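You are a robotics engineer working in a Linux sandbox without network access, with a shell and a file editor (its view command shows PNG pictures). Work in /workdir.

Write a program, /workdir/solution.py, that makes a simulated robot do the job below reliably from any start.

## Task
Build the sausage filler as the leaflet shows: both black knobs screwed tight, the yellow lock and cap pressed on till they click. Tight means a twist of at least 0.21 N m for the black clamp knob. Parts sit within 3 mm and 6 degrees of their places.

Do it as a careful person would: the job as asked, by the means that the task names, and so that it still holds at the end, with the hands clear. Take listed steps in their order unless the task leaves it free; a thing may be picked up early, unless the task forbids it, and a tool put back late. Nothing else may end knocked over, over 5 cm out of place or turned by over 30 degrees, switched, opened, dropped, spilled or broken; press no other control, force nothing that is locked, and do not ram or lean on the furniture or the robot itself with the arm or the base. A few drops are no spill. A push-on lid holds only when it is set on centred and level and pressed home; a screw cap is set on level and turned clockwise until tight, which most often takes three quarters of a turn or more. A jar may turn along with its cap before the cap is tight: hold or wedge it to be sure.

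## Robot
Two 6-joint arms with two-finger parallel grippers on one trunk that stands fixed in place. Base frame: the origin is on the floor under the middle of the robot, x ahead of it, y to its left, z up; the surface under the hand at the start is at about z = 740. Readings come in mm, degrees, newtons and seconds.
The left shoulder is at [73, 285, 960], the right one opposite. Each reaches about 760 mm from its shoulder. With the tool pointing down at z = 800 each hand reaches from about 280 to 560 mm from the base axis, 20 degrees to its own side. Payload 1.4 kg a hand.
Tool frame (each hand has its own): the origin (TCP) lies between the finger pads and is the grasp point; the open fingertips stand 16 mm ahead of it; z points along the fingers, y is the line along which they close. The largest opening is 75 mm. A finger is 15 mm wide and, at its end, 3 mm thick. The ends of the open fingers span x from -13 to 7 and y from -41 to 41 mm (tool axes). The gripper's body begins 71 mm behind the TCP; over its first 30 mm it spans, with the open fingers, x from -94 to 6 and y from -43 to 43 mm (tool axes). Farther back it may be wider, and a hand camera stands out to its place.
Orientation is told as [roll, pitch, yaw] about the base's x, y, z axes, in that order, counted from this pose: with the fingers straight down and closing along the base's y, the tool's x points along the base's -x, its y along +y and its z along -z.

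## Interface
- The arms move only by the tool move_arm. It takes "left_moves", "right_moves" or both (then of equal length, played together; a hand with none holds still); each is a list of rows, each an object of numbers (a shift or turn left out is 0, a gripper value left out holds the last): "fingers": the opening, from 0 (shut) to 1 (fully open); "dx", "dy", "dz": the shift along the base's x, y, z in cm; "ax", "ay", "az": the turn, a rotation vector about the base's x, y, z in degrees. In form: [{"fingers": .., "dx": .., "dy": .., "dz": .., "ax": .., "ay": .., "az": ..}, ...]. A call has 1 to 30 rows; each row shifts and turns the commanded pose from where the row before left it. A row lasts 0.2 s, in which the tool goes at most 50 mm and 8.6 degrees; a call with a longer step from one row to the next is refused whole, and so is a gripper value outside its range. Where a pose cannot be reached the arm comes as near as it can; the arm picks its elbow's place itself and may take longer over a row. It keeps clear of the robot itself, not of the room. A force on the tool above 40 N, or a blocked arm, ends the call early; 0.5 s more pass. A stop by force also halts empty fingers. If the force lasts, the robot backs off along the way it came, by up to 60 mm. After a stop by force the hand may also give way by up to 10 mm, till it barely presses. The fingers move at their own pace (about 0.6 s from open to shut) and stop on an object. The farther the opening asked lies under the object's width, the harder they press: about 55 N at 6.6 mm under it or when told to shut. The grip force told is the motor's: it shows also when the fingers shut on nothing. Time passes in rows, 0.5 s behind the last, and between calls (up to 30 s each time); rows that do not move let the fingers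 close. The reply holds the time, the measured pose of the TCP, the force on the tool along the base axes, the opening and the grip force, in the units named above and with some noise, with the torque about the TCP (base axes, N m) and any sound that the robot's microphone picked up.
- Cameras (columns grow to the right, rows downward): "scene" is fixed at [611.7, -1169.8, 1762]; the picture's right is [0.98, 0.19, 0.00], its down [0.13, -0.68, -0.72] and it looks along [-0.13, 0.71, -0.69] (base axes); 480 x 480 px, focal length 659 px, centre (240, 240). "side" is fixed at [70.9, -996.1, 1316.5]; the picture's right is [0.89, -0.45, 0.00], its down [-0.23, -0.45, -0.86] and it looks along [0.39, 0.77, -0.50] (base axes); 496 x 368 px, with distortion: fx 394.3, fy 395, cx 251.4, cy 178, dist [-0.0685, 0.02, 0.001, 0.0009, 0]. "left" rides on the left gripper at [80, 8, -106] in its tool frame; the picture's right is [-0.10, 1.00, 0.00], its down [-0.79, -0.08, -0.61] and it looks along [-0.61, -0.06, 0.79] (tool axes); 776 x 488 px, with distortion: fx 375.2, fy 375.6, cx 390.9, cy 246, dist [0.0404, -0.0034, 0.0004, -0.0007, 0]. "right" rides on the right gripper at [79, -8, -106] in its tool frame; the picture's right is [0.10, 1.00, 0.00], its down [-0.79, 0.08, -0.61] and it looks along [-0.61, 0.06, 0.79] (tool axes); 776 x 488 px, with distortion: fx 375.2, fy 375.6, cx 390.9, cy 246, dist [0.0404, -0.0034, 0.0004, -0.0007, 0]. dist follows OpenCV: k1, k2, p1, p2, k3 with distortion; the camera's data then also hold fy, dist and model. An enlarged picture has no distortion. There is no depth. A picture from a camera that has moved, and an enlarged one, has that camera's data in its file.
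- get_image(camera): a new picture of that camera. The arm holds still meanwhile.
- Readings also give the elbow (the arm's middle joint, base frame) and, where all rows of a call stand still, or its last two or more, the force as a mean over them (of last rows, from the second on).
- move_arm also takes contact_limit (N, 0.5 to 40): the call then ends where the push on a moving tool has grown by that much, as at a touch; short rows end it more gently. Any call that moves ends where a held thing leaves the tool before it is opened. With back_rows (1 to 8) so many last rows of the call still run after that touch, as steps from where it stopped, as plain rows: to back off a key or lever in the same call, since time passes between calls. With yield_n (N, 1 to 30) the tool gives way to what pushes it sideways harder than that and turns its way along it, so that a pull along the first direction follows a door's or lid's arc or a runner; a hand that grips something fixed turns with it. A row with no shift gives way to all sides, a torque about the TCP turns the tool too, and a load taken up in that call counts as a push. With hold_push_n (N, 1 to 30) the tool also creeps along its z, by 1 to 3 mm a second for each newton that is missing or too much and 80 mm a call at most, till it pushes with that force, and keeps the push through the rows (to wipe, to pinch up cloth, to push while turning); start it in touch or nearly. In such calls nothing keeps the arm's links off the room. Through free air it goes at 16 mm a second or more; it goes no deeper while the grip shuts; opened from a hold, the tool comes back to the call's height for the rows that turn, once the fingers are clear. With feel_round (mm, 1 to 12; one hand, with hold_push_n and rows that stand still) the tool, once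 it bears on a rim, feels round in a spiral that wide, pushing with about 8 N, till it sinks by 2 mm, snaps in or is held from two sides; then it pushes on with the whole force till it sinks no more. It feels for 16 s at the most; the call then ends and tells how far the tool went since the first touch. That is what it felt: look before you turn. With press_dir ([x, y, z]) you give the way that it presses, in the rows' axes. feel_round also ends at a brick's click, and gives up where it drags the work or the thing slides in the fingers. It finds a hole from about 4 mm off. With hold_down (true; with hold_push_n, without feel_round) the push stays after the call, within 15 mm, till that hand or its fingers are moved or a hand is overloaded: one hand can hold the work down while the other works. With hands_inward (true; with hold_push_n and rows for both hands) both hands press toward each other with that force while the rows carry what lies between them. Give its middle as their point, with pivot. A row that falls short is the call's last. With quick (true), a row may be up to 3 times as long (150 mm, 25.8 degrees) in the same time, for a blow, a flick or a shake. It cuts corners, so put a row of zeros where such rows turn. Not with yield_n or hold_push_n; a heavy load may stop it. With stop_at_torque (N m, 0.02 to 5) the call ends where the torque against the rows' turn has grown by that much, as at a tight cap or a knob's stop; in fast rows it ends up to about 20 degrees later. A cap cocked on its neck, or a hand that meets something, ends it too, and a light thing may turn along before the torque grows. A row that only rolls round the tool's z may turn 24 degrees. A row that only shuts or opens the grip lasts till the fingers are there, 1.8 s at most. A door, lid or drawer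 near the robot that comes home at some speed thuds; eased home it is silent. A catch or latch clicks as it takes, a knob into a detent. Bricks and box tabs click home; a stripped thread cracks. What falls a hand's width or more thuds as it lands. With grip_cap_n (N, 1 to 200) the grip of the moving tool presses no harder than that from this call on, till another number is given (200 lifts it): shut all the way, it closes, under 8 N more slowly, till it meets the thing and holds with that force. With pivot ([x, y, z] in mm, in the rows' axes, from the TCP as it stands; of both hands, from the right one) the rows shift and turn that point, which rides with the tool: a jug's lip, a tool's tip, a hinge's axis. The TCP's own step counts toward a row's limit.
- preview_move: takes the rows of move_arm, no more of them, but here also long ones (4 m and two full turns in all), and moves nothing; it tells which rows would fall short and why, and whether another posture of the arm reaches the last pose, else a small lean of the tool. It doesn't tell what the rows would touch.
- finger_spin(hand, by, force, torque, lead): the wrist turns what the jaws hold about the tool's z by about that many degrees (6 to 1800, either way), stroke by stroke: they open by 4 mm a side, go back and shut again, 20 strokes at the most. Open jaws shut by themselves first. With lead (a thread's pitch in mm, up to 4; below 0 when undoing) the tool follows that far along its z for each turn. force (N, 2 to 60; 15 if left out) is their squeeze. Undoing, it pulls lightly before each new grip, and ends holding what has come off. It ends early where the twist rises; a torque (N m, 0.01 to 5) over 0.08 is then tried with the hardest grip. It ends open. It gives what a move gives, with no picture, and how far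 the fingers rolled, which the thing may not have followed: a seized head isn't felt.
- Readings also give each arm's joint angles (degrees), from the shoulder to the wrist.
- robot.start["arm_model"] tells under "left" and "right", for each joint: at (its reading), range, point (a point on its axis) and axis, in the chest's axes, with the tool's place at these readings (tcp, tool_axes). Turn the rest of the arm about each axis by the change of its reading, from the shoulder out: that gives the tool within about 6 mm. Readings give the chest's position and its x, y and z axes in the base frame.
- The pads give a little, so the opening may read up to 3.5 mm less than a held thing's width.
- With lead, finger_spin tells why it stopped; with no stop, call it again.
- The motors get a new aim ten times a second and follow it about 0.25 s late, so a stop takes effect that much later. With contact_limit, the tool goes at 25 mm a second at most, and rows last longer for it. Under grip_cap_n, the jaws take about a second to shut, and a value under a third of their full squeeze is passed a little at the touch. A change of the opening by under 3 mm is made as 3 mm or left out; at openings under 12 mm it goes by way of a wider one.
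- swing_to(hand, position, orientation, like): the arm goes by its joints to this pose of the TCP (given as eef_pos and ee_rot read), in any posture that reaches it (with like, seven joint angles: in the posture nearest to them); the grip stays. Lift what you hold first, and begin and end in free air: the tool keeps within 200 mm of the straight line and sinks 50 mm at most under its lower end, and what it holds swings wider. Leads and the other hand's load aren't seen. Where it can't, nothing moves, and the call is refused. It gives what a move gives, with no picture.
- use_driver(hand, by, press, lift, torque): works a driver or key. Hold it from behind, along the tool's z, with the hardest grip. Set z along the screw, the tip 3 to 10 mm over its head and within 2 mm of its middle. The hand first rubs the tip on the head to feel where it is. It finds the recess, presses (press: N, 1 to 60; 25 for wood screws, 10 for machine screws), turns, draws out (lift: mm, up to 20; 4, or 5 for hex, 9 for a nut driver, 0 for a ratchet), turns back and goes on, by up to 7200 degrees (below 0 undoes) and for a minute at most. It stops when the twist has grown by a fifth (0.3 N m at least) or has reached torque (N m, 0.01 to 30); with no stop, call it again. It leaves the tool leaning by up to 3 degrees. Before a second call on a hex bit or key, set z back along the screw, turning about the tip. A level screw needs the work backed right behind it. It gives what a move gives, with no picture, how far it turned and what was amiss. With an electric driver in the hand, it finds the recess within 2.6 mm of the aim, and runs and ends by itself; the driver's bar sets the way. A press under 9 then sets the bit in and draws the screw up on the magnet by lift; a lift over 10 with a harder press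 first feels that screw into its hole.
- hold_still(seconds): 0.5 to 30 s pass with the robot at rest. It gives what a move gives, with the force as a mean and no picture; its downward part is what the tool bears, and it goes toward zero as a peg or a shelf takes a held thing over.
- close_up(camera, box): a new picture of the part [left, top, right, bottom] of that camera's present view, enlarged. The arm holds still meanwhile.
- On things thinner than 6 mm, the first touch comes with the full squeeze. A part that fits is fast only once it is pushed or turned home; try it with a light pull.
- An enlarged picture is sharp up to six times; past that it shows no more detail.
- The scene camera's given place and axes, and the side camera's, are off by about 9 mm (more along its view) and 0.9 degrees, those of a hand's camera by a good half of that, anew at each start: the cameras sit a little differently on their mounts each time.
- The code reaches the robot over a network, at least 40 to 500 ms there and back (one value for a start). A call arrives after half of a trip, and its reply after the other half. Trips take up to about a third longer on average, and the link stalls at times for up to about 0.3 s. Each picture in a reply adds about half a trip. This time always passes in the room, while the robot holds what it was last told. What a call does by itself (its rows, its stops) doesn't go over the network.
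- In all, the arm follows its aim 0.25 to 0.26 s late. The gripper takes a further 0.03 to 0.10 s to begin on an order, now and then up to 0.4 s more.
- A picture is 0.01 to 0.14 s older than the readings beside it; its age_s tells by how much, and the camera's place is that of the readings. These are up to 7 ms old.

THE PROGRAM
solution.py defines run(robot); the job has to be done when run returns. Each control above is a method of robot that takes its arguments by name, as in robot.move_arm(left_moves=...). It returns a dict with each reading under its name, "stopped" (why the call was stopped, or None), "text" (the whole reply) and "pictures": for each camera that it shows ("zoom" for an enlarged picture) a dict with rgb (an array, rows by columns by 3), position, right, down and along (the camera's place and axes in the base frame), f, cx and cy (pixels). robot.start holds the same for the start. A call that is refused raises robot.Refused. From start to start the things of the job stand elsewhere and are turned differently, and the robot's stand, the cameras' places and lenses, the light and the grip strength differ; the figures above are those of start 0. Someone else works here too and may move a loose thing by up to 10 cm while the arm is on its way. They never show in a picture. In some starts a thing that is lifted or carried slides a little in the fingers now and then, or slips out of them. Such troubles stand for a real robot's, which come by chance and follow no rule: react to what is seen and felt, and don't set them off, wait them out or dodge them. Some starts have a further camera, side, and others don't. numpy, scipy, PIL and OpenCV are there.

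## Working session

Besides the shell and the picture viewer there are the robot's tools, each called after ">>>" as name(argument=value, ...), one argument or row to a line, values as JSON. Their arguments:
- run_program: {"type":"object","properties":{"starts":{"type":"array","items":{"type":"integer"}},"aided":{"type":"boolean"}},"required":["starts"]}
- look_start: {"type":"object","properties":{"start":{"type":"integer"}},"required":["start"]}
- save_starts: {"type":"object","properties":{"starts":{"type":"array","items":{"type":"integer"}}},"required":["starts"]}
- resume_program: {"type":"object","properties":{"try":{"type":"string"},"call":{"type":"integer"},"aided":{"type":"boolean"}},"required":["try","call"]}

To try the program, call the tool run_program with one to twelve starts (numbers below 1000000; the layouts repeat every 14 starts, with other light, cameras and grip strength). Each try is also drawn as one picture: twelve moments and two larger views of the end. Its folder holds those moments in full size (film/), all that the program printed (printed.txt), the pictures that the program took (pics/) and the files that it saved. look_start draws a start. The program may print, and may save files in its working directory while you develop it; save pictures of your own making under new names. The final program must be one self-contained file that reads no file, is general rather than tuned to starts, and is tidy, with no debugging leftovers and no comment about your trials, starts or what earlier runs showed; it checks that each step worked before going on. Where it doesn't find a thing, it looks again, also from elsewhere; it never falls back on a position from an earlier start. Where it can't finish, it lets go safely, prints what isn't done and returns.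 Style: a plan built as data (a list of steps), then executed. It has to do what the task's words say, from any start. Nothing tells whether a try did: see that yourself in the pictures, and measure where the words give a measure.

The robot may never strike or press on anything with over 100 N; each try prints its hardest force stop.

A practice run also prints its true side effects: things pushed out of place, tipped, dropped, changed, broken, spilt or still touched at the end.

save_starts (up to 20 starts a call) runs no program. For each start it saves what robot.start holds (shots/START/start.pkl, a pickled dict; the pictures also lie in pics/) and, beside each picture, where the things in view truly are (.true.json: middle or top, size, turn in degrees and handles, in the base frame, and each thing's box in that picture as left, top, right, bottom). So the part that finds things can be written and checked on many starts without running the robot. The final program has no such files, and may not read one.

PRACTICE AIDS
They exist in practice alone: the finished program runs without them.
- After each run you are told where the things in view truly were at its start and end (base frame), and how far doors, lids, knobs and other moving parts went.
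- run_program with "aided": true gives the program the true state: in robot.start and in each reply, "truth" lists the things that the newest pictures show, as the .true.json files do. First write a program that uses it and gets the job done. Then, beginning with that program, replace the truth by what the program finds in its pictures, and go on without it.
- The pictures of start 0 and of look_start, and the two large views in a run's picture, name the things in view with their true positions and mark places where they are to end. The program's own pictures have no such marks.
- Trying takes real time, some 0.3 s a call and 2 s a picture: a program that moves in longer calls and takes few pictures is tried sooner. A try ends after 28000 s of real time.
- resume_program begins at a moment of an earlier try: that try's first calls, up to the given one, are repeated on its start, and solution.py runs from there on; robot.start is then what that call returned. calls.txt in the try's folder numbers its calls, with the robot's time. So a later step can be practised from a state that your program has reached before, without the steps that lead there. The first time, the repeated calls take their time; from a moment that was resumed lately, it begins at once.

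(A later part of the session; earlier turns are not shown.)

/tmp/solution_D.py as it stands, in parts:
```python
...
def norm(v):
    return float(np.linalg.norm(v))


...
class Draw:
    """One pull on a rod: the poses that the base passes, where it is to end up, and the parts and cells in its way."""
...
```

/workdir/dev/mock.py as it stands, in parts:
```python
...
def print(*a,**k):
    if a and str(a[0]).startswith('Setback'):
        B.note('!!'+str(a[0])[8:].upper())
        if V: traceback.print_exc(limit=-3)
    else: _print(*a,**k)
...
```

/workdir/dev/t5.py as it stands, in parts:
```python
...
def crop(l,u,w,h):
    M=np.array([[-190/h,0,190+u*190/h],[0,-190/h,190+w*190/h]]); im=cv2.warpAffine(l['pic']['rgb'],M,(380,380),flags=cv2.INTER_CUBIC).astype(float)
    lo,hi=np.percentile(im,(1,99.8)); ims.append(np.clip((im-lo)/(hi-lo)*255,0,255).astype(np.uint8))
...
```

>>> run_program(
  starts=[106,107,108,109,110,111,112,113,114,115],
  aided=false,
)

```text
start 106: the program ran to its end; ended at 2395 s after 978 calls; force stops 0; side effects: none; picture: runs/060_start106/film.png
truly, at the start (base frame, mm): sausage filler base middle [532.0, -52.0, 841.0], turned 114.0 degrees; filling nozzle middle [357.0, -88.0, 753.0], turned 135.0 degrees; blue sealing ring middle [363.0, 319.0, 756.0], turned -94.0 degrees; filler barrel middle [723.0, 117.0, 795.0], turned 129.0 degrees; piston middle [525.0, 323.0, 829.0], turned -74.0 degrees; red bridge middle [503.0, -338.0, 761.0], turned -93.0 degrees; nylon washer middle [280.0, -36.0, 742.0], turned -109.0 degrees; nylon washer middle [370.0, 3.0, 742.0], turned -152.0 degrees; hand wheel middle [300.0, -469.0, 747.0], turned -148.0 degrees; yellow nozzle lock middle [236.0, -105.0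, 746.0], turned -86.0 degrees; black clamp knob middle [248.0, -207.0, 748.0], turned 2.0 degrees; black clamp knob middle [387.0, -373.0, 748.0], turned -171.0 degrees; yellow spindle cap middle [599.0, -259.0, 748.0], turned -20.0 degrees; washer rest middle [340.0, -240.0, 747.0], turned -90.0 degrees; nozzle rest middle [380.0, 120.0, 748.0], turned -90.0 degrees; lock rest middle [340.0, 210.0, 746.0], turned -90.0 degrees
truly, at the end (base frame, mm): sausage filler base middle [400.0, -79.0, 841.0], turned 36.0 degrees; filling nozzle middle [457.0, -157.0, 773.0], turned 36.0 degrees; blue sealing ring middle [397.0, -76.0, 797.0], turned -116.0 degrees; filler barrel middle [396.0, -75.0, 854.0], turned 112.0 degrees; piston middle [397.0, -76.0, 888.0], turned -144.0 degrees; red bridge middle [397.0, -75.0, 914.0], turned 36.0 degrees; nylon washer middle [454.0, -33.0, 921.0], turned -118.0 degrees; nylon washer middle [338.0, -118.0, 921.0], turned 165.0 degrees; hand wheel middle [397.0, -76.0, 959.0], turned -53.0 degrees; yellow nozzle lock middle [431.0, -123.0, 807.0], turned 36.0 degrees; black clamp knob middle [339.0, -118.0, 932.0], turned -45.0 degrees; black clamp knob middle [455.0, -33.0, 932.0], turned -131.0 degrees; yellow spindle cap middle [397.0, -76.0, 975.0], turned 17.0 degrees; seal board middle [364.0, 327.0, 747.0], turned -93.0 degrees; washer rest middle [340.0, -240.0, 747.0], turned -90.0 degrees; lock rest middle [340.0, 210.0, 746.0], turned -90.0 degrees
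The sausage filler is built.

start 107: the program ran to its end; ended at 2298 s after 1095 calls; force stops 0; side effects: none; picture: runs/060_start107/film.png
truly, at the start (base frame, mm): sausage filler base middle [637.0, 7.0, 841.0], turned -83.0 degrees; filling nozzle middle [542.0, -178.0, 753.0], turned -54.0 degrees; blue sealing ring middle [481.0, 302.0, 756.0], turned -104.0 degrees; filler barrel middle [680.0, -190.0, 795.0], turned 45.0 degrees; piston middle [605.0, 266.0, 829.0], turned 9.0 degrees; red bridge middle [628.0, -384.0, 761.0], turned -84.0 degrees; nylon washer middle [459.0, -52.0, 742.0], turned 57.0 degrees; nylon washer middle [533.0, -257.0, 742.0], turned 20.0 degrees; hand wheel middle [437.0, -536.0, 747.0], turned -142.0 degrees; yellow nozzle lock middle [385.0, -35.0, 746.0], turned 134.0 degrees; black clamp knob middle [553.0, -338.0, 748.0], turned -172.0 degrees; black clamp knob middle [419.0, -111.0, 748.0], turned -148.0 degrees; yellow spindle cap middle [402.0, -173.0, 748.0], turned 173.0 degrees; lock rest middle [440.0, 160.0, 746.0], turned -90.0 degrees; nozzle rest middle [480.0, 70.0, 748.0], turned -90.0 degrees; washer rest middle [440.0, -290.0, 747.0], turned -90.0 degrees
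truly, at the end (base frame, mm): sausage filler base middle [401.0, -87.0, 841.0], turned 44.0 degrees; filling nozzle middle [468.0, -156.0, 773.0], turned 44.0 degrees; blue sealing ring middle [398.0, -83.0, 797.0], turned -178.0 degrees; filler barrel middle [397.0, -82.0, 854.0], turned 65.0 degrees; piston middle [397.0, -83.0, 888.0], turned -45.0 degrees; red bridge middle [398.0, -82.0, 914.0], turned 44.0 degrees; nylon washer middle [450.0, -34.0, 921.0], turned 51.0 degrees; nylon washer middle [346.0, -133.0, 921.0], turned 51.0 degrees; hand wheel middle [397.0, -82.0, 959.0], turned -45.0 degrees; yellow nozzle lock middle [438.0, -126.0, 807.0], turned 44.0 degrees; black clamp knob middle [346.0, -133.0, 932.0], turned -170.0 degrees; black clamp knob middle [449.0, -33.0, 932.0], turned -175.0 degrees; yellow spindle cap middle [397.0, -83.0, 975.0], turned -173.0 degrees; washer rest middle [440.0, -290.0, 747.0], turned -90.0 degrees; seal board middle [482.0, 295.0, 747.0], turned -104.0 degrees
The sausage filler is built.

start 108: the program ran to its end; ended at 2388 s after 1075 calls; force stops 0; side effects: none; picture: runs/060_start108/film.png
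truly, at the start (base frame, mm): sausage filler base middle [514.0, -11.0, 841.0], turned 89.0 degrees; filling nozzle middle [671.0, 83.0, 753.0], turned -144.0 degrees; blue sealing ring middle [436.0, 406.0, 756.0], turned -106.0 degrees; filler barrel middle [551.0, 248.0, 795.0], turned -100.0 degrees; piston middle [756.0, 229.0, 829.0], turned 97.0 degrees; red bridge middle [636.0, -253.0, 761.0], turned -92.0 degrees; nylon washer middle [535.0, -156.0, 742.0], turned 67.0 degrees; nylon washer middle [427.0, -284.0, 742.0], turned -111.0 degrees; hand wheel middle [610.0, -418.0, 747.0], turned -68.0 degrees; yellow nozzle lock middle [560.0, 158.0, 746.0], turned 146.0 degrees; black clamp knob middle [326.0, -80.0, 748.0], turned -132.0 degrees; black clamp knob middle [391.0, -19.0, 748.0], turned 70.0 degrees; yellow spindle cap middle [387.0, 41.0, 748.0], turned 173.0 degrees; washer rest middle [390.0, -190.0, 747.0], turned -90.0 degrees; lock rest middle [390.0, 260.0, 746.0], turned -90.0 degrees; nozzle rest middle [430.0, 170.0, 748.0], turned -90.0 degrees
truly, at the end (base frame, mm): sausage filler base middle [384.0, -15.0, 841.0], turned 28.0 degrees; filling nozzle middle [430.0, -100.0, 773.0], turned 28.0 degrees; blue sealing ring middle [383.0, -11.0, 797.0], turned -168.0 degrees; filler barrel middle [381.0, -11.0, 854.0], turned -144.0 degrees; piston middle [381.0, -11.0, 888.0], turned 28.0 degrees; red bridge middle [381.0, -11.0, 914.0], turned -152.0 degrees; nylon washer middle [319.0, -44.0, 921.0], turned 96.0 degrees; nylon washer middle [446.0, 24.0, 921.0], turned -69.0 degrees; hand wheel middle [380.0, -11.0, 959.0], turned 28.0 degrees; yellow nozzle lock middle [410.0, -63.0, 807.0], turned 28.0 degrees; black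 clamp knob middle [318.0, -45.0, 932.0], turned -140.0 degrees; black clamp knob middle [445.0, 23.0, 932.0], turned 59.0 degrees; yellow spindle cap middle [381.0, -11.0, 975.0], turned 147.0 degrees; seal board middle [435.0, 410.0, 747.0], turned -106.0 degrees; lock rest middle [390.0, 260.0, 746.0], turned -90.0 degrees; washer rest middle [390.0, -190.0, 747.0], turned -90.0 degrees
Setback: the yellow cap is not where it was.
The sausage filler is built.

start 109: the program ran to its end; ended at 2115 s after 1062 calls; force stops 0; side effects: none; picture: runs/060_start109/film.png
truly, at the start (base frame, mm): sausage filler base middle [414.0, -232.0, 841.0], turned -88.0 degrees; filling nozzle middle [267.0, -185.0, 753.0], turned 42.0 degrees; blue sealing ring middle [415.0, 120.0, 756.0], turned -56.0 degrees; filler barrel middle [607.0, 8.0, 795.0], turned -25.0 degrees; piston middle [462.0, -57.0, 829.0], turned 9.0 degrees; red bridge middle [426.0, -445.0, 761.0], turned -114.0 degrees; nylon washer middle [534.0, -494.0, 742.0], turned 170.0 degrees; nylon washer middle [251.0, -303.0, 742.0], turned -11.0 degrees; hand wheel middle [494.0, -610.0, 747.0], turned -102.0 degrees; yellow nozzle lock middle [219.0, 112.0, 746.0], turned -56.0 degrees; black clamp knob middle [201.0, -453.0, 748.0], turned -109.0 degrees; black clamp knob middle [600.0, -172.0, 748.0], turned -68.0 degrees; yellow spindle cap middle [344.0, -391.0, 748.0], turned 19.0 degrees; washer rest middle [290.0, -390.0, 747.0], turned -90.0 degrees; lock rest middle [290.0, 60.0, 746.0], turned -90.0 degrees; nozzle rest middle [330.0, -30.0, 748.0], turned -90.0 degrees
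truly, at the end (base frame, mm): sausage filler base middle [432.0, -224.0, 841.0], turned -100.0 degrees; filling nozzle middle [337.0, -208.0, 773.0], turned -100.0 degrees; blue sealing ring middle [437.0, -225.0, 797.0], turned -94.0 degrees; filler barrel middle [437.0, -226.0, 854.0], turned -69.0 degrees; piston middle [436.0, -226.0, 888.0], turned -10.0 degrees; red bridge middle [437.0, -226.0, 914.0], turned -100.0 degrees; nylon washer middle [425.0, -296.0, 921.0], turned -170.0 degrees; nylon washer middle [450.0, -154.0, 921.0], turned 70.0 degrees; hand wheel middle [437.0, -226.0, 959.0], turned -99.0 degrees; yellow nozzle lock middle [379.0, -215.0, 807.0], turned 80.0 degrees; black clamp knob middle [449.0, -154.0, 932.0], turned -4.0 degrees; black clamp knob middle [425.0, -296.0, 932.0], turned -102.0 degrees; yellow spindle cap middle [436.0, -226.0, 975.0], turned 39.0 degrees; washer rest middle [290.0, -390.0, 747.0], turned -90.0 degrees; bridge rest middle [426.0, -445.0, 748.0], turned -114.0 degrees
The sausage filler is built.

start 110: the program ran to its end; ended at 2246 s after 1043 calls; force stops 0; side effects: none; picture: runs/060_start110/film.png
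truly, at the start (base frame, mm): sausage filler base middle [515.0, -150.0, 841.0], turned -90.0 degrees; filling nozzle middle [713.0, -99.0, 753.0], turned 99.0 degrees; blue sealing ring middle [414.0, 255.0, 756.0], turned -68.0 degrees; filler barrel middle [363.0, -158.0, 795.0], turned -177.0 degrees; piston middle [597.0, 29.0, 829.0], turned 157.0 degrees; red bridge middle [564.0, -402.0, 761.0], turned -86.0 degrees; nylon washer middle [348.0, -46.0, 742.0], turned 108.0 degrees; nylon washer middle [327.0, -505.0, 742.0], turned 58.0 degrees; hand wheel middle [363.0, -552.0, 747.0], turned 58.0 degrees; yellow nozzle lock middle [685.0, 146.0, 746.0], turned -19.0 degrees; black clamp knob middle [451.0, -312.0, 748.0], turned -161.0 degrees; black clamp knob middle [576.0, -595.0, 748.0], turned -179.0 degrees; yellow spindle cap middle [564.0, -283.0, 748.0], turned 61.0 degrees; washer rest middle [390.0, -340.0, 747.0], turned -90.0 degrees; lock rest middle [390.0, 110.0, 746.0], turned -90.0 degrees; nozzle rest middle [430.0, 20.0, 748.0], turned -90.0 degrees
truly, at the end (base frame, mm): sausage filler base middle [417.0, -175.0, 841.0], turned -29.0 degrees; filling nozzle middle [370.0, -260.0, 773.0], turned -29.0 degrees; blue sealing ring middle [419.0, -170.0, 797.0], turned -127.0 degrees; filler barrel middle [419.0, -170.0, 854.0], turned -177.0 degrees; piston middle [419.0, -171.0, 888.0], turned 151.0 degrees; red bridge middle [419.0, -171.0, 914.0], turned -29.0 degrees; nylon washer middle [356.0, -136.0, 921.0], turned 98.0 degrees; nylon washer middle [483.0, -205.0, 921.0], turned 103.0 degrees; hand wheel middle [419.0, -170.0, 959.0], turned 152.0 degrees; yellow nozzle lock middle [391.0, -222.0, 807.0], turned 151.0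 degrees; black clamp knob middle [482.0, -206.0, 932.0], turned -158.0 degrees; black clamp knob middle [356.0, -136.0, 932.0], turned -126.0 degrees; yellow spindle cap middle [419.0, -171.0, 975.0], turned 91.0 degrees; washer rest middle [390.0, -340.0, 747.0], turned -90.0 degrees; seal board middle [413.0, 263.0, 747.0], turned -69.0 degrees
The sausage filler is built.

start 111: the program ran to its end; ended at 1911 s after 1003 calls; force stops 0; side effects: none; picture: runs/060_start111/film.png
truly, at the start (base frame, mm): sausage filler base middle [562.0, -69.0, 841.0], turned 94.0 degrees; filling nozzle middle [362.0, 196.0, 753.0], turned 5.0 degrees; blue sealing ring middle [455.0, 337.0, 756.0], turned -93.0 degrees; filler barrel middle [597.0, 124.0, 795.0], turned -174.0 degrees; piston middle [661.0, 364.0, 829.0], turned -123.0 degrees; red bridge middle [612.0, -291.0, 761.0], turned -95.0 degrees; nylon washer middle [443.0, -116.0, 742.0], turned 148.0 degrees; nylon washer middle [345.0, -299.0, 742.0], turned 159.0 degrees; hand wheel middle [529.0, -462.0, 747.0], turned 54.0 degrees; yellow nozzle lock middle [554.0, 408.0, 746.0], turned 162.0 degrees; black clamp knob middle [451.0, -333.0, 748.0], turned -92.0 degrees; black clamp knob middle [382.0, -74.0, 748.0], turned -112.0 degrees; yellow spindle cap middle [370.0, -413.0, 748.0], turned -57.0 degrees; washer rest middle [440.0, -240.0, 747.0], turned -90.0 degrees; lock rest middle [440.0, 210.0, 746.0], turned -90.0 degrees; nozzle rest middle [480.0, 120.0, 748.0], turned -90.0 degrees
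truly, at the end (base frame, mm): sausage filler base middle [439.0, -87.0, 841.0], turned 25.0 degrees; filling nozzle middle [480.0, -174.0, 773.0], turned 25.0 degrees; blue sealing ring middle [437.0, -83.0, 797.0], turned -138.0 degrees; filler barrel middle [437.0, -82.0, 854.0], turned 148.0 degrees; piston middle [438.0, -82.0, 888.0], turned -153.0 degrees; red bridge middle [437.0, -82.0, 914.0], turned -154.0 degrees; nylon washer middle [501.0, -51.0, 921.0], turned 138.0 degrees; nylon washer middle [372.0, -113.0, 921.0], turned -177.0 degrees; hand wheel middle [438.0, -82.0, 959.0], turned 116.0 degrees; yellow nozzle lock middle [462.0, -136.0, 807.0], turned 25.0 degrees; black clamp knob middle [372.0, -113.0, 932.0], turned -79.0 degrees; black clamp knob middle [502.0, -51.0, 932.0], turned -127.0 degrees; yellow spindle cap middle [438.0, -82.0, 975.0], turned -15.0 degrees; seal board middle [455.0, 344.0, 747.0], turned -93.0 degrees; washer rest middle [431.0, -248.0, 747.0], turned -79.0 degrees; lock rest middle [440.0, 210.0, 746.0], turned -90.0 degrees
The sausage filler is built.

start 112: the program ran to its end; ended at 2139 s after 922 calls; force stops 0; side effects: none; picture: runs/060_start112/film.png
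truly, at the start (base frame, mm): sausage filler base middle [525.0, -126.0, 841.0], turned -24.0 degrees; filling nozzle middle [523.0, 26.0, 753.0], turned -100.0 degrees; blue sealing ring middle [420.0, 264.0, 756.0], turned -80.0 degrees; filler barrel middle [641.0, 125.0, 795.0], turned 160.0 degrees; piston middle [631.0, 299.0, 829.0], turned 65.0 degrees; red bridge middle [580.0, -393.0, 761.0], turned -79.0 degrees; nylon washer middle [453.0, -368.0, 742.0], turned 61.0 degrees; nylon washer middle [318.0, -423.0, 742.0], turned 117.0 degrees; hand wheel middle [402.0, -561.0, 747.0], turned 2.0 degrees; yellow nozzle lock middle [297.0, -84.0, 746.0], turned 175.0 degrees; black clamp knob middle [373.0, -207.0, 748.0], turned 1.0 degrees; black clamp knob middle [638.0, -260.0, 748.0], turned -173.0 degrees; yellow spindle cap middle [344.0, -153.0, 748.0], turned -119.0 degrees; washer rest middle [390.0, -290.0, 747.0], turned -90.0 degrees; nozzle rest middle [430.0, 70.0, 748.0], turned -90.0 degrees; lock rest middle [390.0, 160.0, 746.0], turned -90.0 degrees
truly, at the end (base frame, mm): sausage filler base middle [410.0, -84.0, 841.0], turned -42.0 degrees; filling nozzle middle [346.0, -156.0, 773.0], turned -42.0 degrees; blue sealing ring middle [414.0, -81.0, 797.0], turned -151.0 degrees; filler barrel middle [413.0, -80.0, 854.0], turned 134.0 degrees; piston middle [414.0, -80.0, 888.0], turned 49.0 degrees; red bridge middle [414.0, -81.0, 914.0], turned -42.0 degrees; nylon washer middle [467.0, -130.0, 921.0], turned 85.0 degrees; nylon washer middle [360.0, -32.0, 921.0], turned -153.0 degrees; hand wheel middle [414.0, -81.0, 959.0], turned 49.0 degrees; yellow nozzle lock middle [374.0, -124.0, 807.0], turned 137.0 degrees; black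 clamp knob middle [467.0, -129.0, 932.0], turned -22.0 degrees; black clamp knob middle [361.0, -32.0, 932.0], turned -166.0 degrees; yellow spindle cap middle [414.0, -80.0, 975.0], turned -117.0 degrees; washer rest middle [390.0, -290.0, 747.0], turned -90.0 degrees; seal board middle [424.0, 269.0, 747.0], turned -80.0 degrees; lock rest middle [390.0, 160.0, 746.0], turned -90.0 degrees
The sausage filler is built.

start 113: the program ran to its end; ended at 2063 s after 996 calls; force stops 0; side effects: none; picture: runs/060_start113/film.png
truly, at the start (base frame, mm): sausage filler base middle [628.0, 18.0, 841.0], turned 117.0 degrees; filling nozzle middle [362.0, 250.0, 753.0], turned -151.0 degrees; blue sealing ring middle [472.0, 436.0, 756.0], turned -92.0 degrees; filler barrel middle [711.0, 269.0, 795.0], turned -87.0 degrees; piston middle [603.0, 468.0, 829.0], turned 171.0 degrees; red bridge middle [690.0, -201.0, 761.0], turned -94.0 degrees; nylon washer middle [390.0, -120.0, 742.0], turned 51.0 degrees; nylon washer middle [349.0, -279.0, 742.0], turned -119.0 degrees; hand wheel middle [462.0, -336.0, 747.0], turned -156.0 degrees; yellow nozzle lock middle [385.0, 143.0, 746.0], turned 2.0 degrees; black clamp knob middle [409.0, -39.0, 748.0], turned -16.0 degrees; black clamp knob middle [517.0, -130.0, 748.0], turned 10.0 degrees; yellow spindle cap middle [524.0, -224.0, 748.0], turned -111.0 degrees; washer rest middle [440.0, -140.0, 747.0], turned -90.0 degrees; nozzle rest middle [480.0, 220.0, 748.0], turned -90.0 degrees; lock rest middle [440.0, 310.0, 746.0], turned -90.0 degrees
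truly, at the end (base frame, mm): sausage filler base middle [367.0, 76.0, 841.0], turned -18.0 degrees; filling nozzle middle [339.0, -17.0, 773.0], turned -18.0 degrees; blue sealing ring middle [369.0, 80.0, 797.0], turned -172.0 degrees; filler barrel middle [369.0, 80.0, 854.0], turned -148.0 degrees; piston middle [369.0, 81.0, 888.0], turned 164.0 degrees; red bridge middle [370.0, 80.0, 914.0], turned 163.0 degrees; nylon washer middle [438.0, 59.0, 921.0], turned 64.0 degrees; nylon washer middle [301.0, 102.0, 921.0], turned -51.0 degrees; hand wheel middle [369.0, 81.0, 959.0], turned -107.0 degrees; yellow nozzle lock middle [351.0, 24.0, 807.0], turned -18.0 degrees; black clamp knob middle [437.0, 59.0, 932.0], turned -28.0 degrees; black clamp knob middle [300.0, 102.0, 932.0], turned 38.0 degrees; yellow spindle cap middle [369.0, 81.0, 975.0], turned -68.0 degrees; seal board middle [474.0, 446.0, 747.0], turned -92.0 degrees; lock rest middle [440.0, 310.0, 746.0], turned -90.0 degrees
Setback: the fingers missed the barrel.
The sausage filler is built.

start 114: the program ran to its end; ended at 1972 s after 954 calls; force stops 0; side effects: none; picture: runs/060_start114/film.png
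truly, at the start (base frame, mm): sausage filler base middle [399.0, -200.0, 841.0], turned 6.0 degrees; filling nozzle middle [223.0, -71.0, 753.0], turned -180.0 degrees; blue sealing ring middle [434.0, 220.0, 756.0], turned -61.0 degrees; filler barrel middle [675.0, -46.0, 795.0], turned 122.0 degrees; piston middle [571.0, 132.0, 829.0], turned 86.0 degrees; red bridge middle [438.0, -487.0, 761.0], turned -120.0 degrees; nylon washer middle [456.0, -364.0, 742.0], turned -70.0 degrees; nylon washer middle [222.0, -260.0, 742.0], turned -176.0 degrees; hand wheel middle [297.0, -608.0, 747.0], turned 117.0 degrees; yellow nozzle lock middle [379.0, 97.0, 746.0], turned 86.0 degrees; black clamp knob middle [209.0, -207.0, 748.0], turned -174.0 degrees; black clamp knob middle [561.0, -263.0, 748.0], turned -161.0 degrees; yellow spindle cap middle [526.0, -366.0, 748.0], turned -60.0 degrees; lock rest middle [290.0, 60.0, 746.0], turned -90.0 degrees; nozzle rest middle [330.0, -30.0, 748.0], turned -90.0 degrees; washer rest middle [290.0, -390.0, 747.0], turned -90.0 degrees
truly, at the end (base frame, mm): sausage filler base middle [399.0, -200.0, 841.0], turned 6.0 degrees; filling nozzle middle [410.0, -296.0, 773.0], turned 6.0 degrees; blue sealing ring middle [398.0, -195.0, 797.0], turned -99.0 degrees; filler barrel middle [398.0, -195.0, 854.0], turned 136.0 degrees; piston middle [399.0, -195.0, 888.0], turned 95.0 degrees; red bridge middle [398.0, -194.0, 914.0], turned -174.0 degrees; nylon washer middle [470.0, -188.0, 921.0], turned -36.0 degrees; nylon washer middle [327.0, -202.0, 921.0], turned -158.0 degrees; hand wheel middle [399.0, -195.0, 959.0], turned -174.0 degrees; yellow nozzle lock middle [405.0, -253.0, 807.0], turned -174.0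 degrees; black clamp knob middle [327.0, -202.0, 932.0], turned 101.0 degrees; black clamp knob middle [470.0, -187.0, 932.0], turned -168.0 degrees; yellow spindle cap middle [399.0, -195.0, 975.0], turned -25.0 degrees; washer rest middle [290.0, -390.0, 747.0], turned -90.0 degrees; bridge rest middle [439.0, -487.0, 748.0], turned -120.0 degrees; seal board middle [433.0, 227.0, 747.0], turned -60.0 degrees
The sausage filler is built.

start 115: the program ran to its end; ended at 2129 s after 926 calls; force stops 0; side effects: none; picture: runs/060_start115/film.png
truly, at the start (base frame, mm): sausage filler base middle [385.0, -169.0, 841.0], turned -104.0 degrees; filling nozzle middle [314.0, 267.0, 753.0], turned -23.0 degrees; blue sealing ring middle [416.0, 243.0, 756.0], turned -92.0 degrees; filler barrel middle [506.0, 56.0, 795.0], turned -116.0 degrees; piston middle [601.0, -206.0, 829.0], turned -39.0 degrees; red bridge middle [531.0, -411.0, 761.0], turned -95.0 degrees; nylon washer middle [261.0, -321.0, 742.0], turned -47.0 degrees; nylon washer middle [352.0, -494.0, 742.0], turned -95.0 degrees; hand wheel middle [475.0, -564.0, 747.0], turned 86.0 degrees; yellow nozzle lock middle [644.0, 170.0, 746.0], turned -9.0 degrees; black clamp knob middle [257.0, -181.0, 748.0], turned -107.0 degrees; black clamp knob middle [636.0, -338.0, 748.0], turned -21.0 degrees; yellow spindle cap middle [355.0, -419.0, 748.0], turned 120.0 degrees; washer rest middle [340.0, -340.0, 747.0], turned -90.0 degrees; nozzle rest middle [380.0, 20.0, 748.0], turned -90.0 degrees; lock rest middle [340.0, 110.0, 746.0], turned -90.0 degrees
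truly, at the end (base frame, mm): sausage filler base middle [426.0, -152.0, 841.0], turned -91.0 degrees; filling nozzle middle [329.0, -151.0, 773.0], turned -91.0 degrees; blue sealing ring middle [432.0, -152.0, 797.0], turned -123.0 degrees; filler barrel middle [431.0, -152.0, 854.0], turned -115.0 degrees; piston middle [431.0, -152.0, 888.0], turned 0.0 degrees; red bridge middle [430.0, -151.0, 914.0], turned 89.0 degrees; nylon washer middle [431.0, -80.0, 921.0], turned 53.0 degrees; nylon washer middle [430.0, -225.0, 921.0], turned -53.0 degrees; hand wheel middle [431.0, -153.0, 959.0], turned 90.0 degrees; yellow nozzle lock middle [372.0, -152.0, 807.0], turned 89.0 degrees; black clamp knob middle [430.0, -224.0, 932.0], turned -166.0 degrees; black clamp knob middle [432.0, -80.0, 932.0], turned -3.0 degrees; yellow spindle cap middle [431.0, -152.0, 975.0], turned 152.0 degrees; washer rest middle [340.0, -340.0, 747.0], turned -90.0 degrees; seal board middle [416.0, 236.0, 747.0], turned -92.0 degrees; bridge rest middle [531.0, -411.0, 748.0], turned -95.0 degrees
Setback: the barrel is not where it was.
The sausage filler is built.
```

```bash
cd /workdir; md5sum solution.py /tmp/solution_D.py runs/060_start1*/solution.py | awk '{print $1}' | sort | uniq -c; grep -n "open(\|truth\|pickle\|imwrite" solution.py; grep -n "^import\|^from" solution.py
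python3 - <<'E'
import numpy as np
from PIL import Image, ImageDraw
# x, y, z, turn: base, nozzle, lock, ring, barrel, piston, bridge, washer, washer, knob, knob, wheel, cap
R={106:[(400,-79,841,36),(457,-157,773,36),(431,-123,807,36),(397,-76,797),(396,-75,854),(397,-76,888,-144),(397,-75,914,36),(454,-33,921),(338,-118,921),(339,-118,932),(455,-33,932),(397,-76,959,-53),(397,-76,975)],
107:[(401,-87,841,44),(468,-156,773,44),(438,-126,807,44),(398,-83,797),(397,-82,854),(397,-83,888,-45),(398,-82,914,44),(450,-34,921),(346,-133,921),(346,-133,932),(449,-33,932),(397,-82,959,-45),(397,-83,975)],
108:[(384,-15,841,28),(430,-100,773,28),(410,-63,807,28),(383,-11,797),(381,-11,854),(381,-11,888,28),(381,-11,914,-152),(319,-44,921),(446,24,921),(318,-45,932),(445,23,932),(380,-11,959,28),(381,-11,975)],
109:[(432,-224,841,-100),(337,-208,773,-100),(379,-215,807,80),(437,-225,797),(437,-226,854),(436,-226,888,-10),(437,-226,914,-100),(425,-296,921),(450,-154,921),(449,-154,932),(425,-296,932),(437,-226,959,-99),(436,-226,975)],
110:[(417,-175,841,-29),(370,-260,773,-29),(391,-222,807,151),(419,-170,797),(419,-170,854),(419,-171,888,151),(419,-171,914,-29),(356,-136,921),(483,-205,921),(482,-206,932),(356,-136,932),(419,-170,959,152),(419,-171,975)],
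111:[(439,-87,841,25),(480,-174,773,25),(462,-136,807,25),(437,-83,797),(437,-82,854),(438,-82,888,-153),(437,-82,914,-154),(501,-51,921),(372,-113,921),(372,-113,932),(502,-51,932),(438,-82,959,116),(438,-82,975)],
112:[(410,-84,841,-42),(346,-156,773,-42),(374,-124,807,137),(414,-81,797),(413,-80,854),(414,-80,888,49),(414,-81,914,-42),(467,-130,921),(360,-32,921),(467,-129,932),(361,-32,932),(414,-81,959,49),(414,-80,975)],
113:[(367,76,841,-18),(339,-17,773,-18),(351,24,807,-18),(369,80,797),(369,80,854),(369,81,888,164),(370,80,914,163),(438,59,921),(301,102,921),(437,59,932),(300,102,932),(369,81,959,-107),(369,81,975)],
114:[(399,-200,841,6),(410,-296,773,6),(405,-253,807,-174),(398,-195,797),(398,-195,854),(399,-195,888,95),(398,-194,914,-174),(470,-188,921),(327,-202,921),(327,-202,932),(470,-187,932),(399,-195,959,-174),(399,-195,975)],
115:[(426,-152,841,-91),(329,-151,773,-91),(372,-152,807,89),(432,-152,797),(431,-152,854),(431,-152,888,0),(430,-151,914,89),(431,-80,921),(430,-225,921),(430,-224,932),(432,-80,932),(431,-153,959,90),(431,-152,975)]}
W=[(0,-101.5,773),(0,-58.95,807),(0,0,797),(0,0,854),(0,0,888),(0,0,914),(72.1,0,921),(72.1,0,921),(72.1,0,932),(72.1,0,932),(0,0,959),(0,0,975)]
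for n,P in R.items():
    a=np.radians(P[0][3]); M=np.array([[np.cos(a),np.sin(a)],[-np.sin(a),np.cos(a)]]); d=[];t=[]
    for p,w in zip(P[1:],W):
        l=M@(np.array(p[:2])-P[0][:2])-(0,5.05); d.append(np.linalg.norm((abs(l[0])-w[0],l[1]-w[1],p[2]-w[2])))
        if len(p)>3: t.append(abs((p[3]-P[0][3]+45)%90-45))
    print(n,'worst offset %.1f mm, worst turn %d deg'%(max(d),max(t)))
S=Image.new('RGB',(5*400,2*400))
for k,n in enumerate(R):
    im=Image.open('runs/060_start%d/film.png'%n).convert('RGB').crop((120,600,520,1000)); ImageDraw.Draw(im).text((4,4),str(n),fill=(0,255,0)); S.paste(im,(k%5*400,k//5*400))
S.save('/tmp/ends.png')
E
```

```text
     12 26725b2fde947a9caf39df60a2ad7370
5:import contextlib
6:import copy
7:import functools
8:import heapq
9:import itertools
10:import re
11:from dataclasses import dataclass, replace
13:import cv2
14:import numpy as np
15:from scipy.optimize import least_squares
16:from scipy.sparse.csgraph import dijkstra
17:from scipy.spatial.transform import Rotation
106 worst offset 1.4 mm, worst turn 1 deg
107 worst offset 1.5 mm, worst turn 1 deg
108 worst offset 1.7 mm, worst turn 0 deg
109 worst offset 1.5 mm, worst turn 1 deg
110 worst offset 0.7 mm, worst turn 1 deg
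111 worst offset 1.5 mm, worst turn 2 deg
112 worst offset 1.5 mm, worst turn 1 deg
113 worst offset 2.2 mm, worst turn 2 deg
114 worst offset 1.1 mm, worst turn 1 deg
115 worst offset 1.5 mm, worst turn 1 deg
```

View /tmp/ends.png

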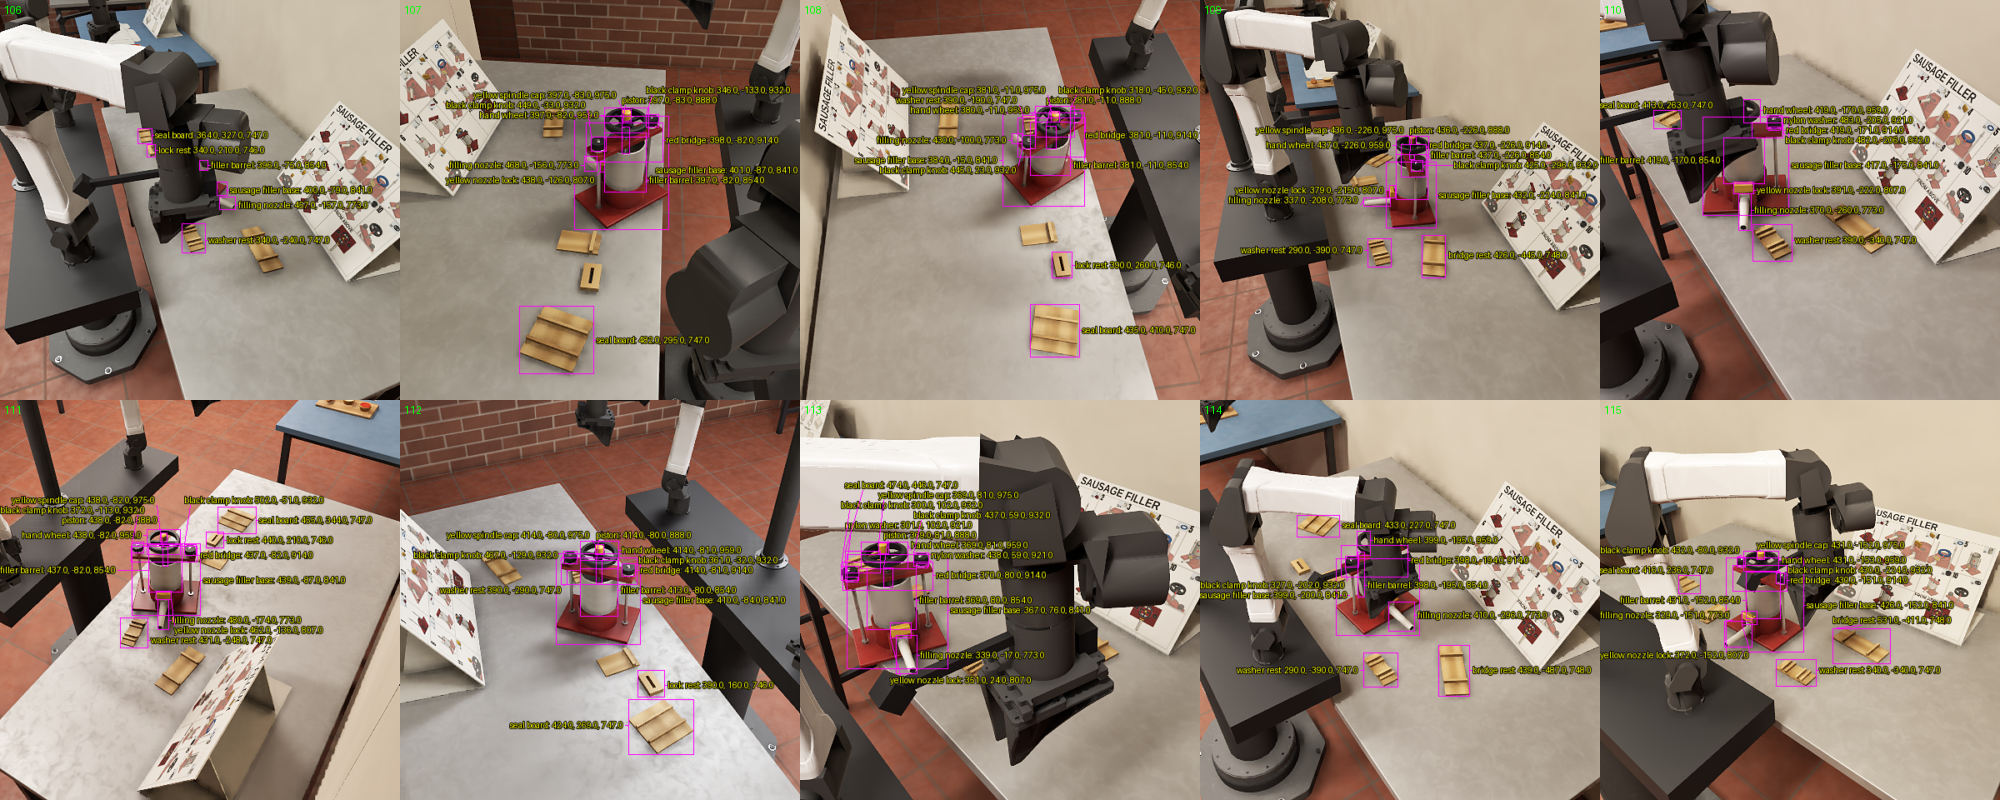

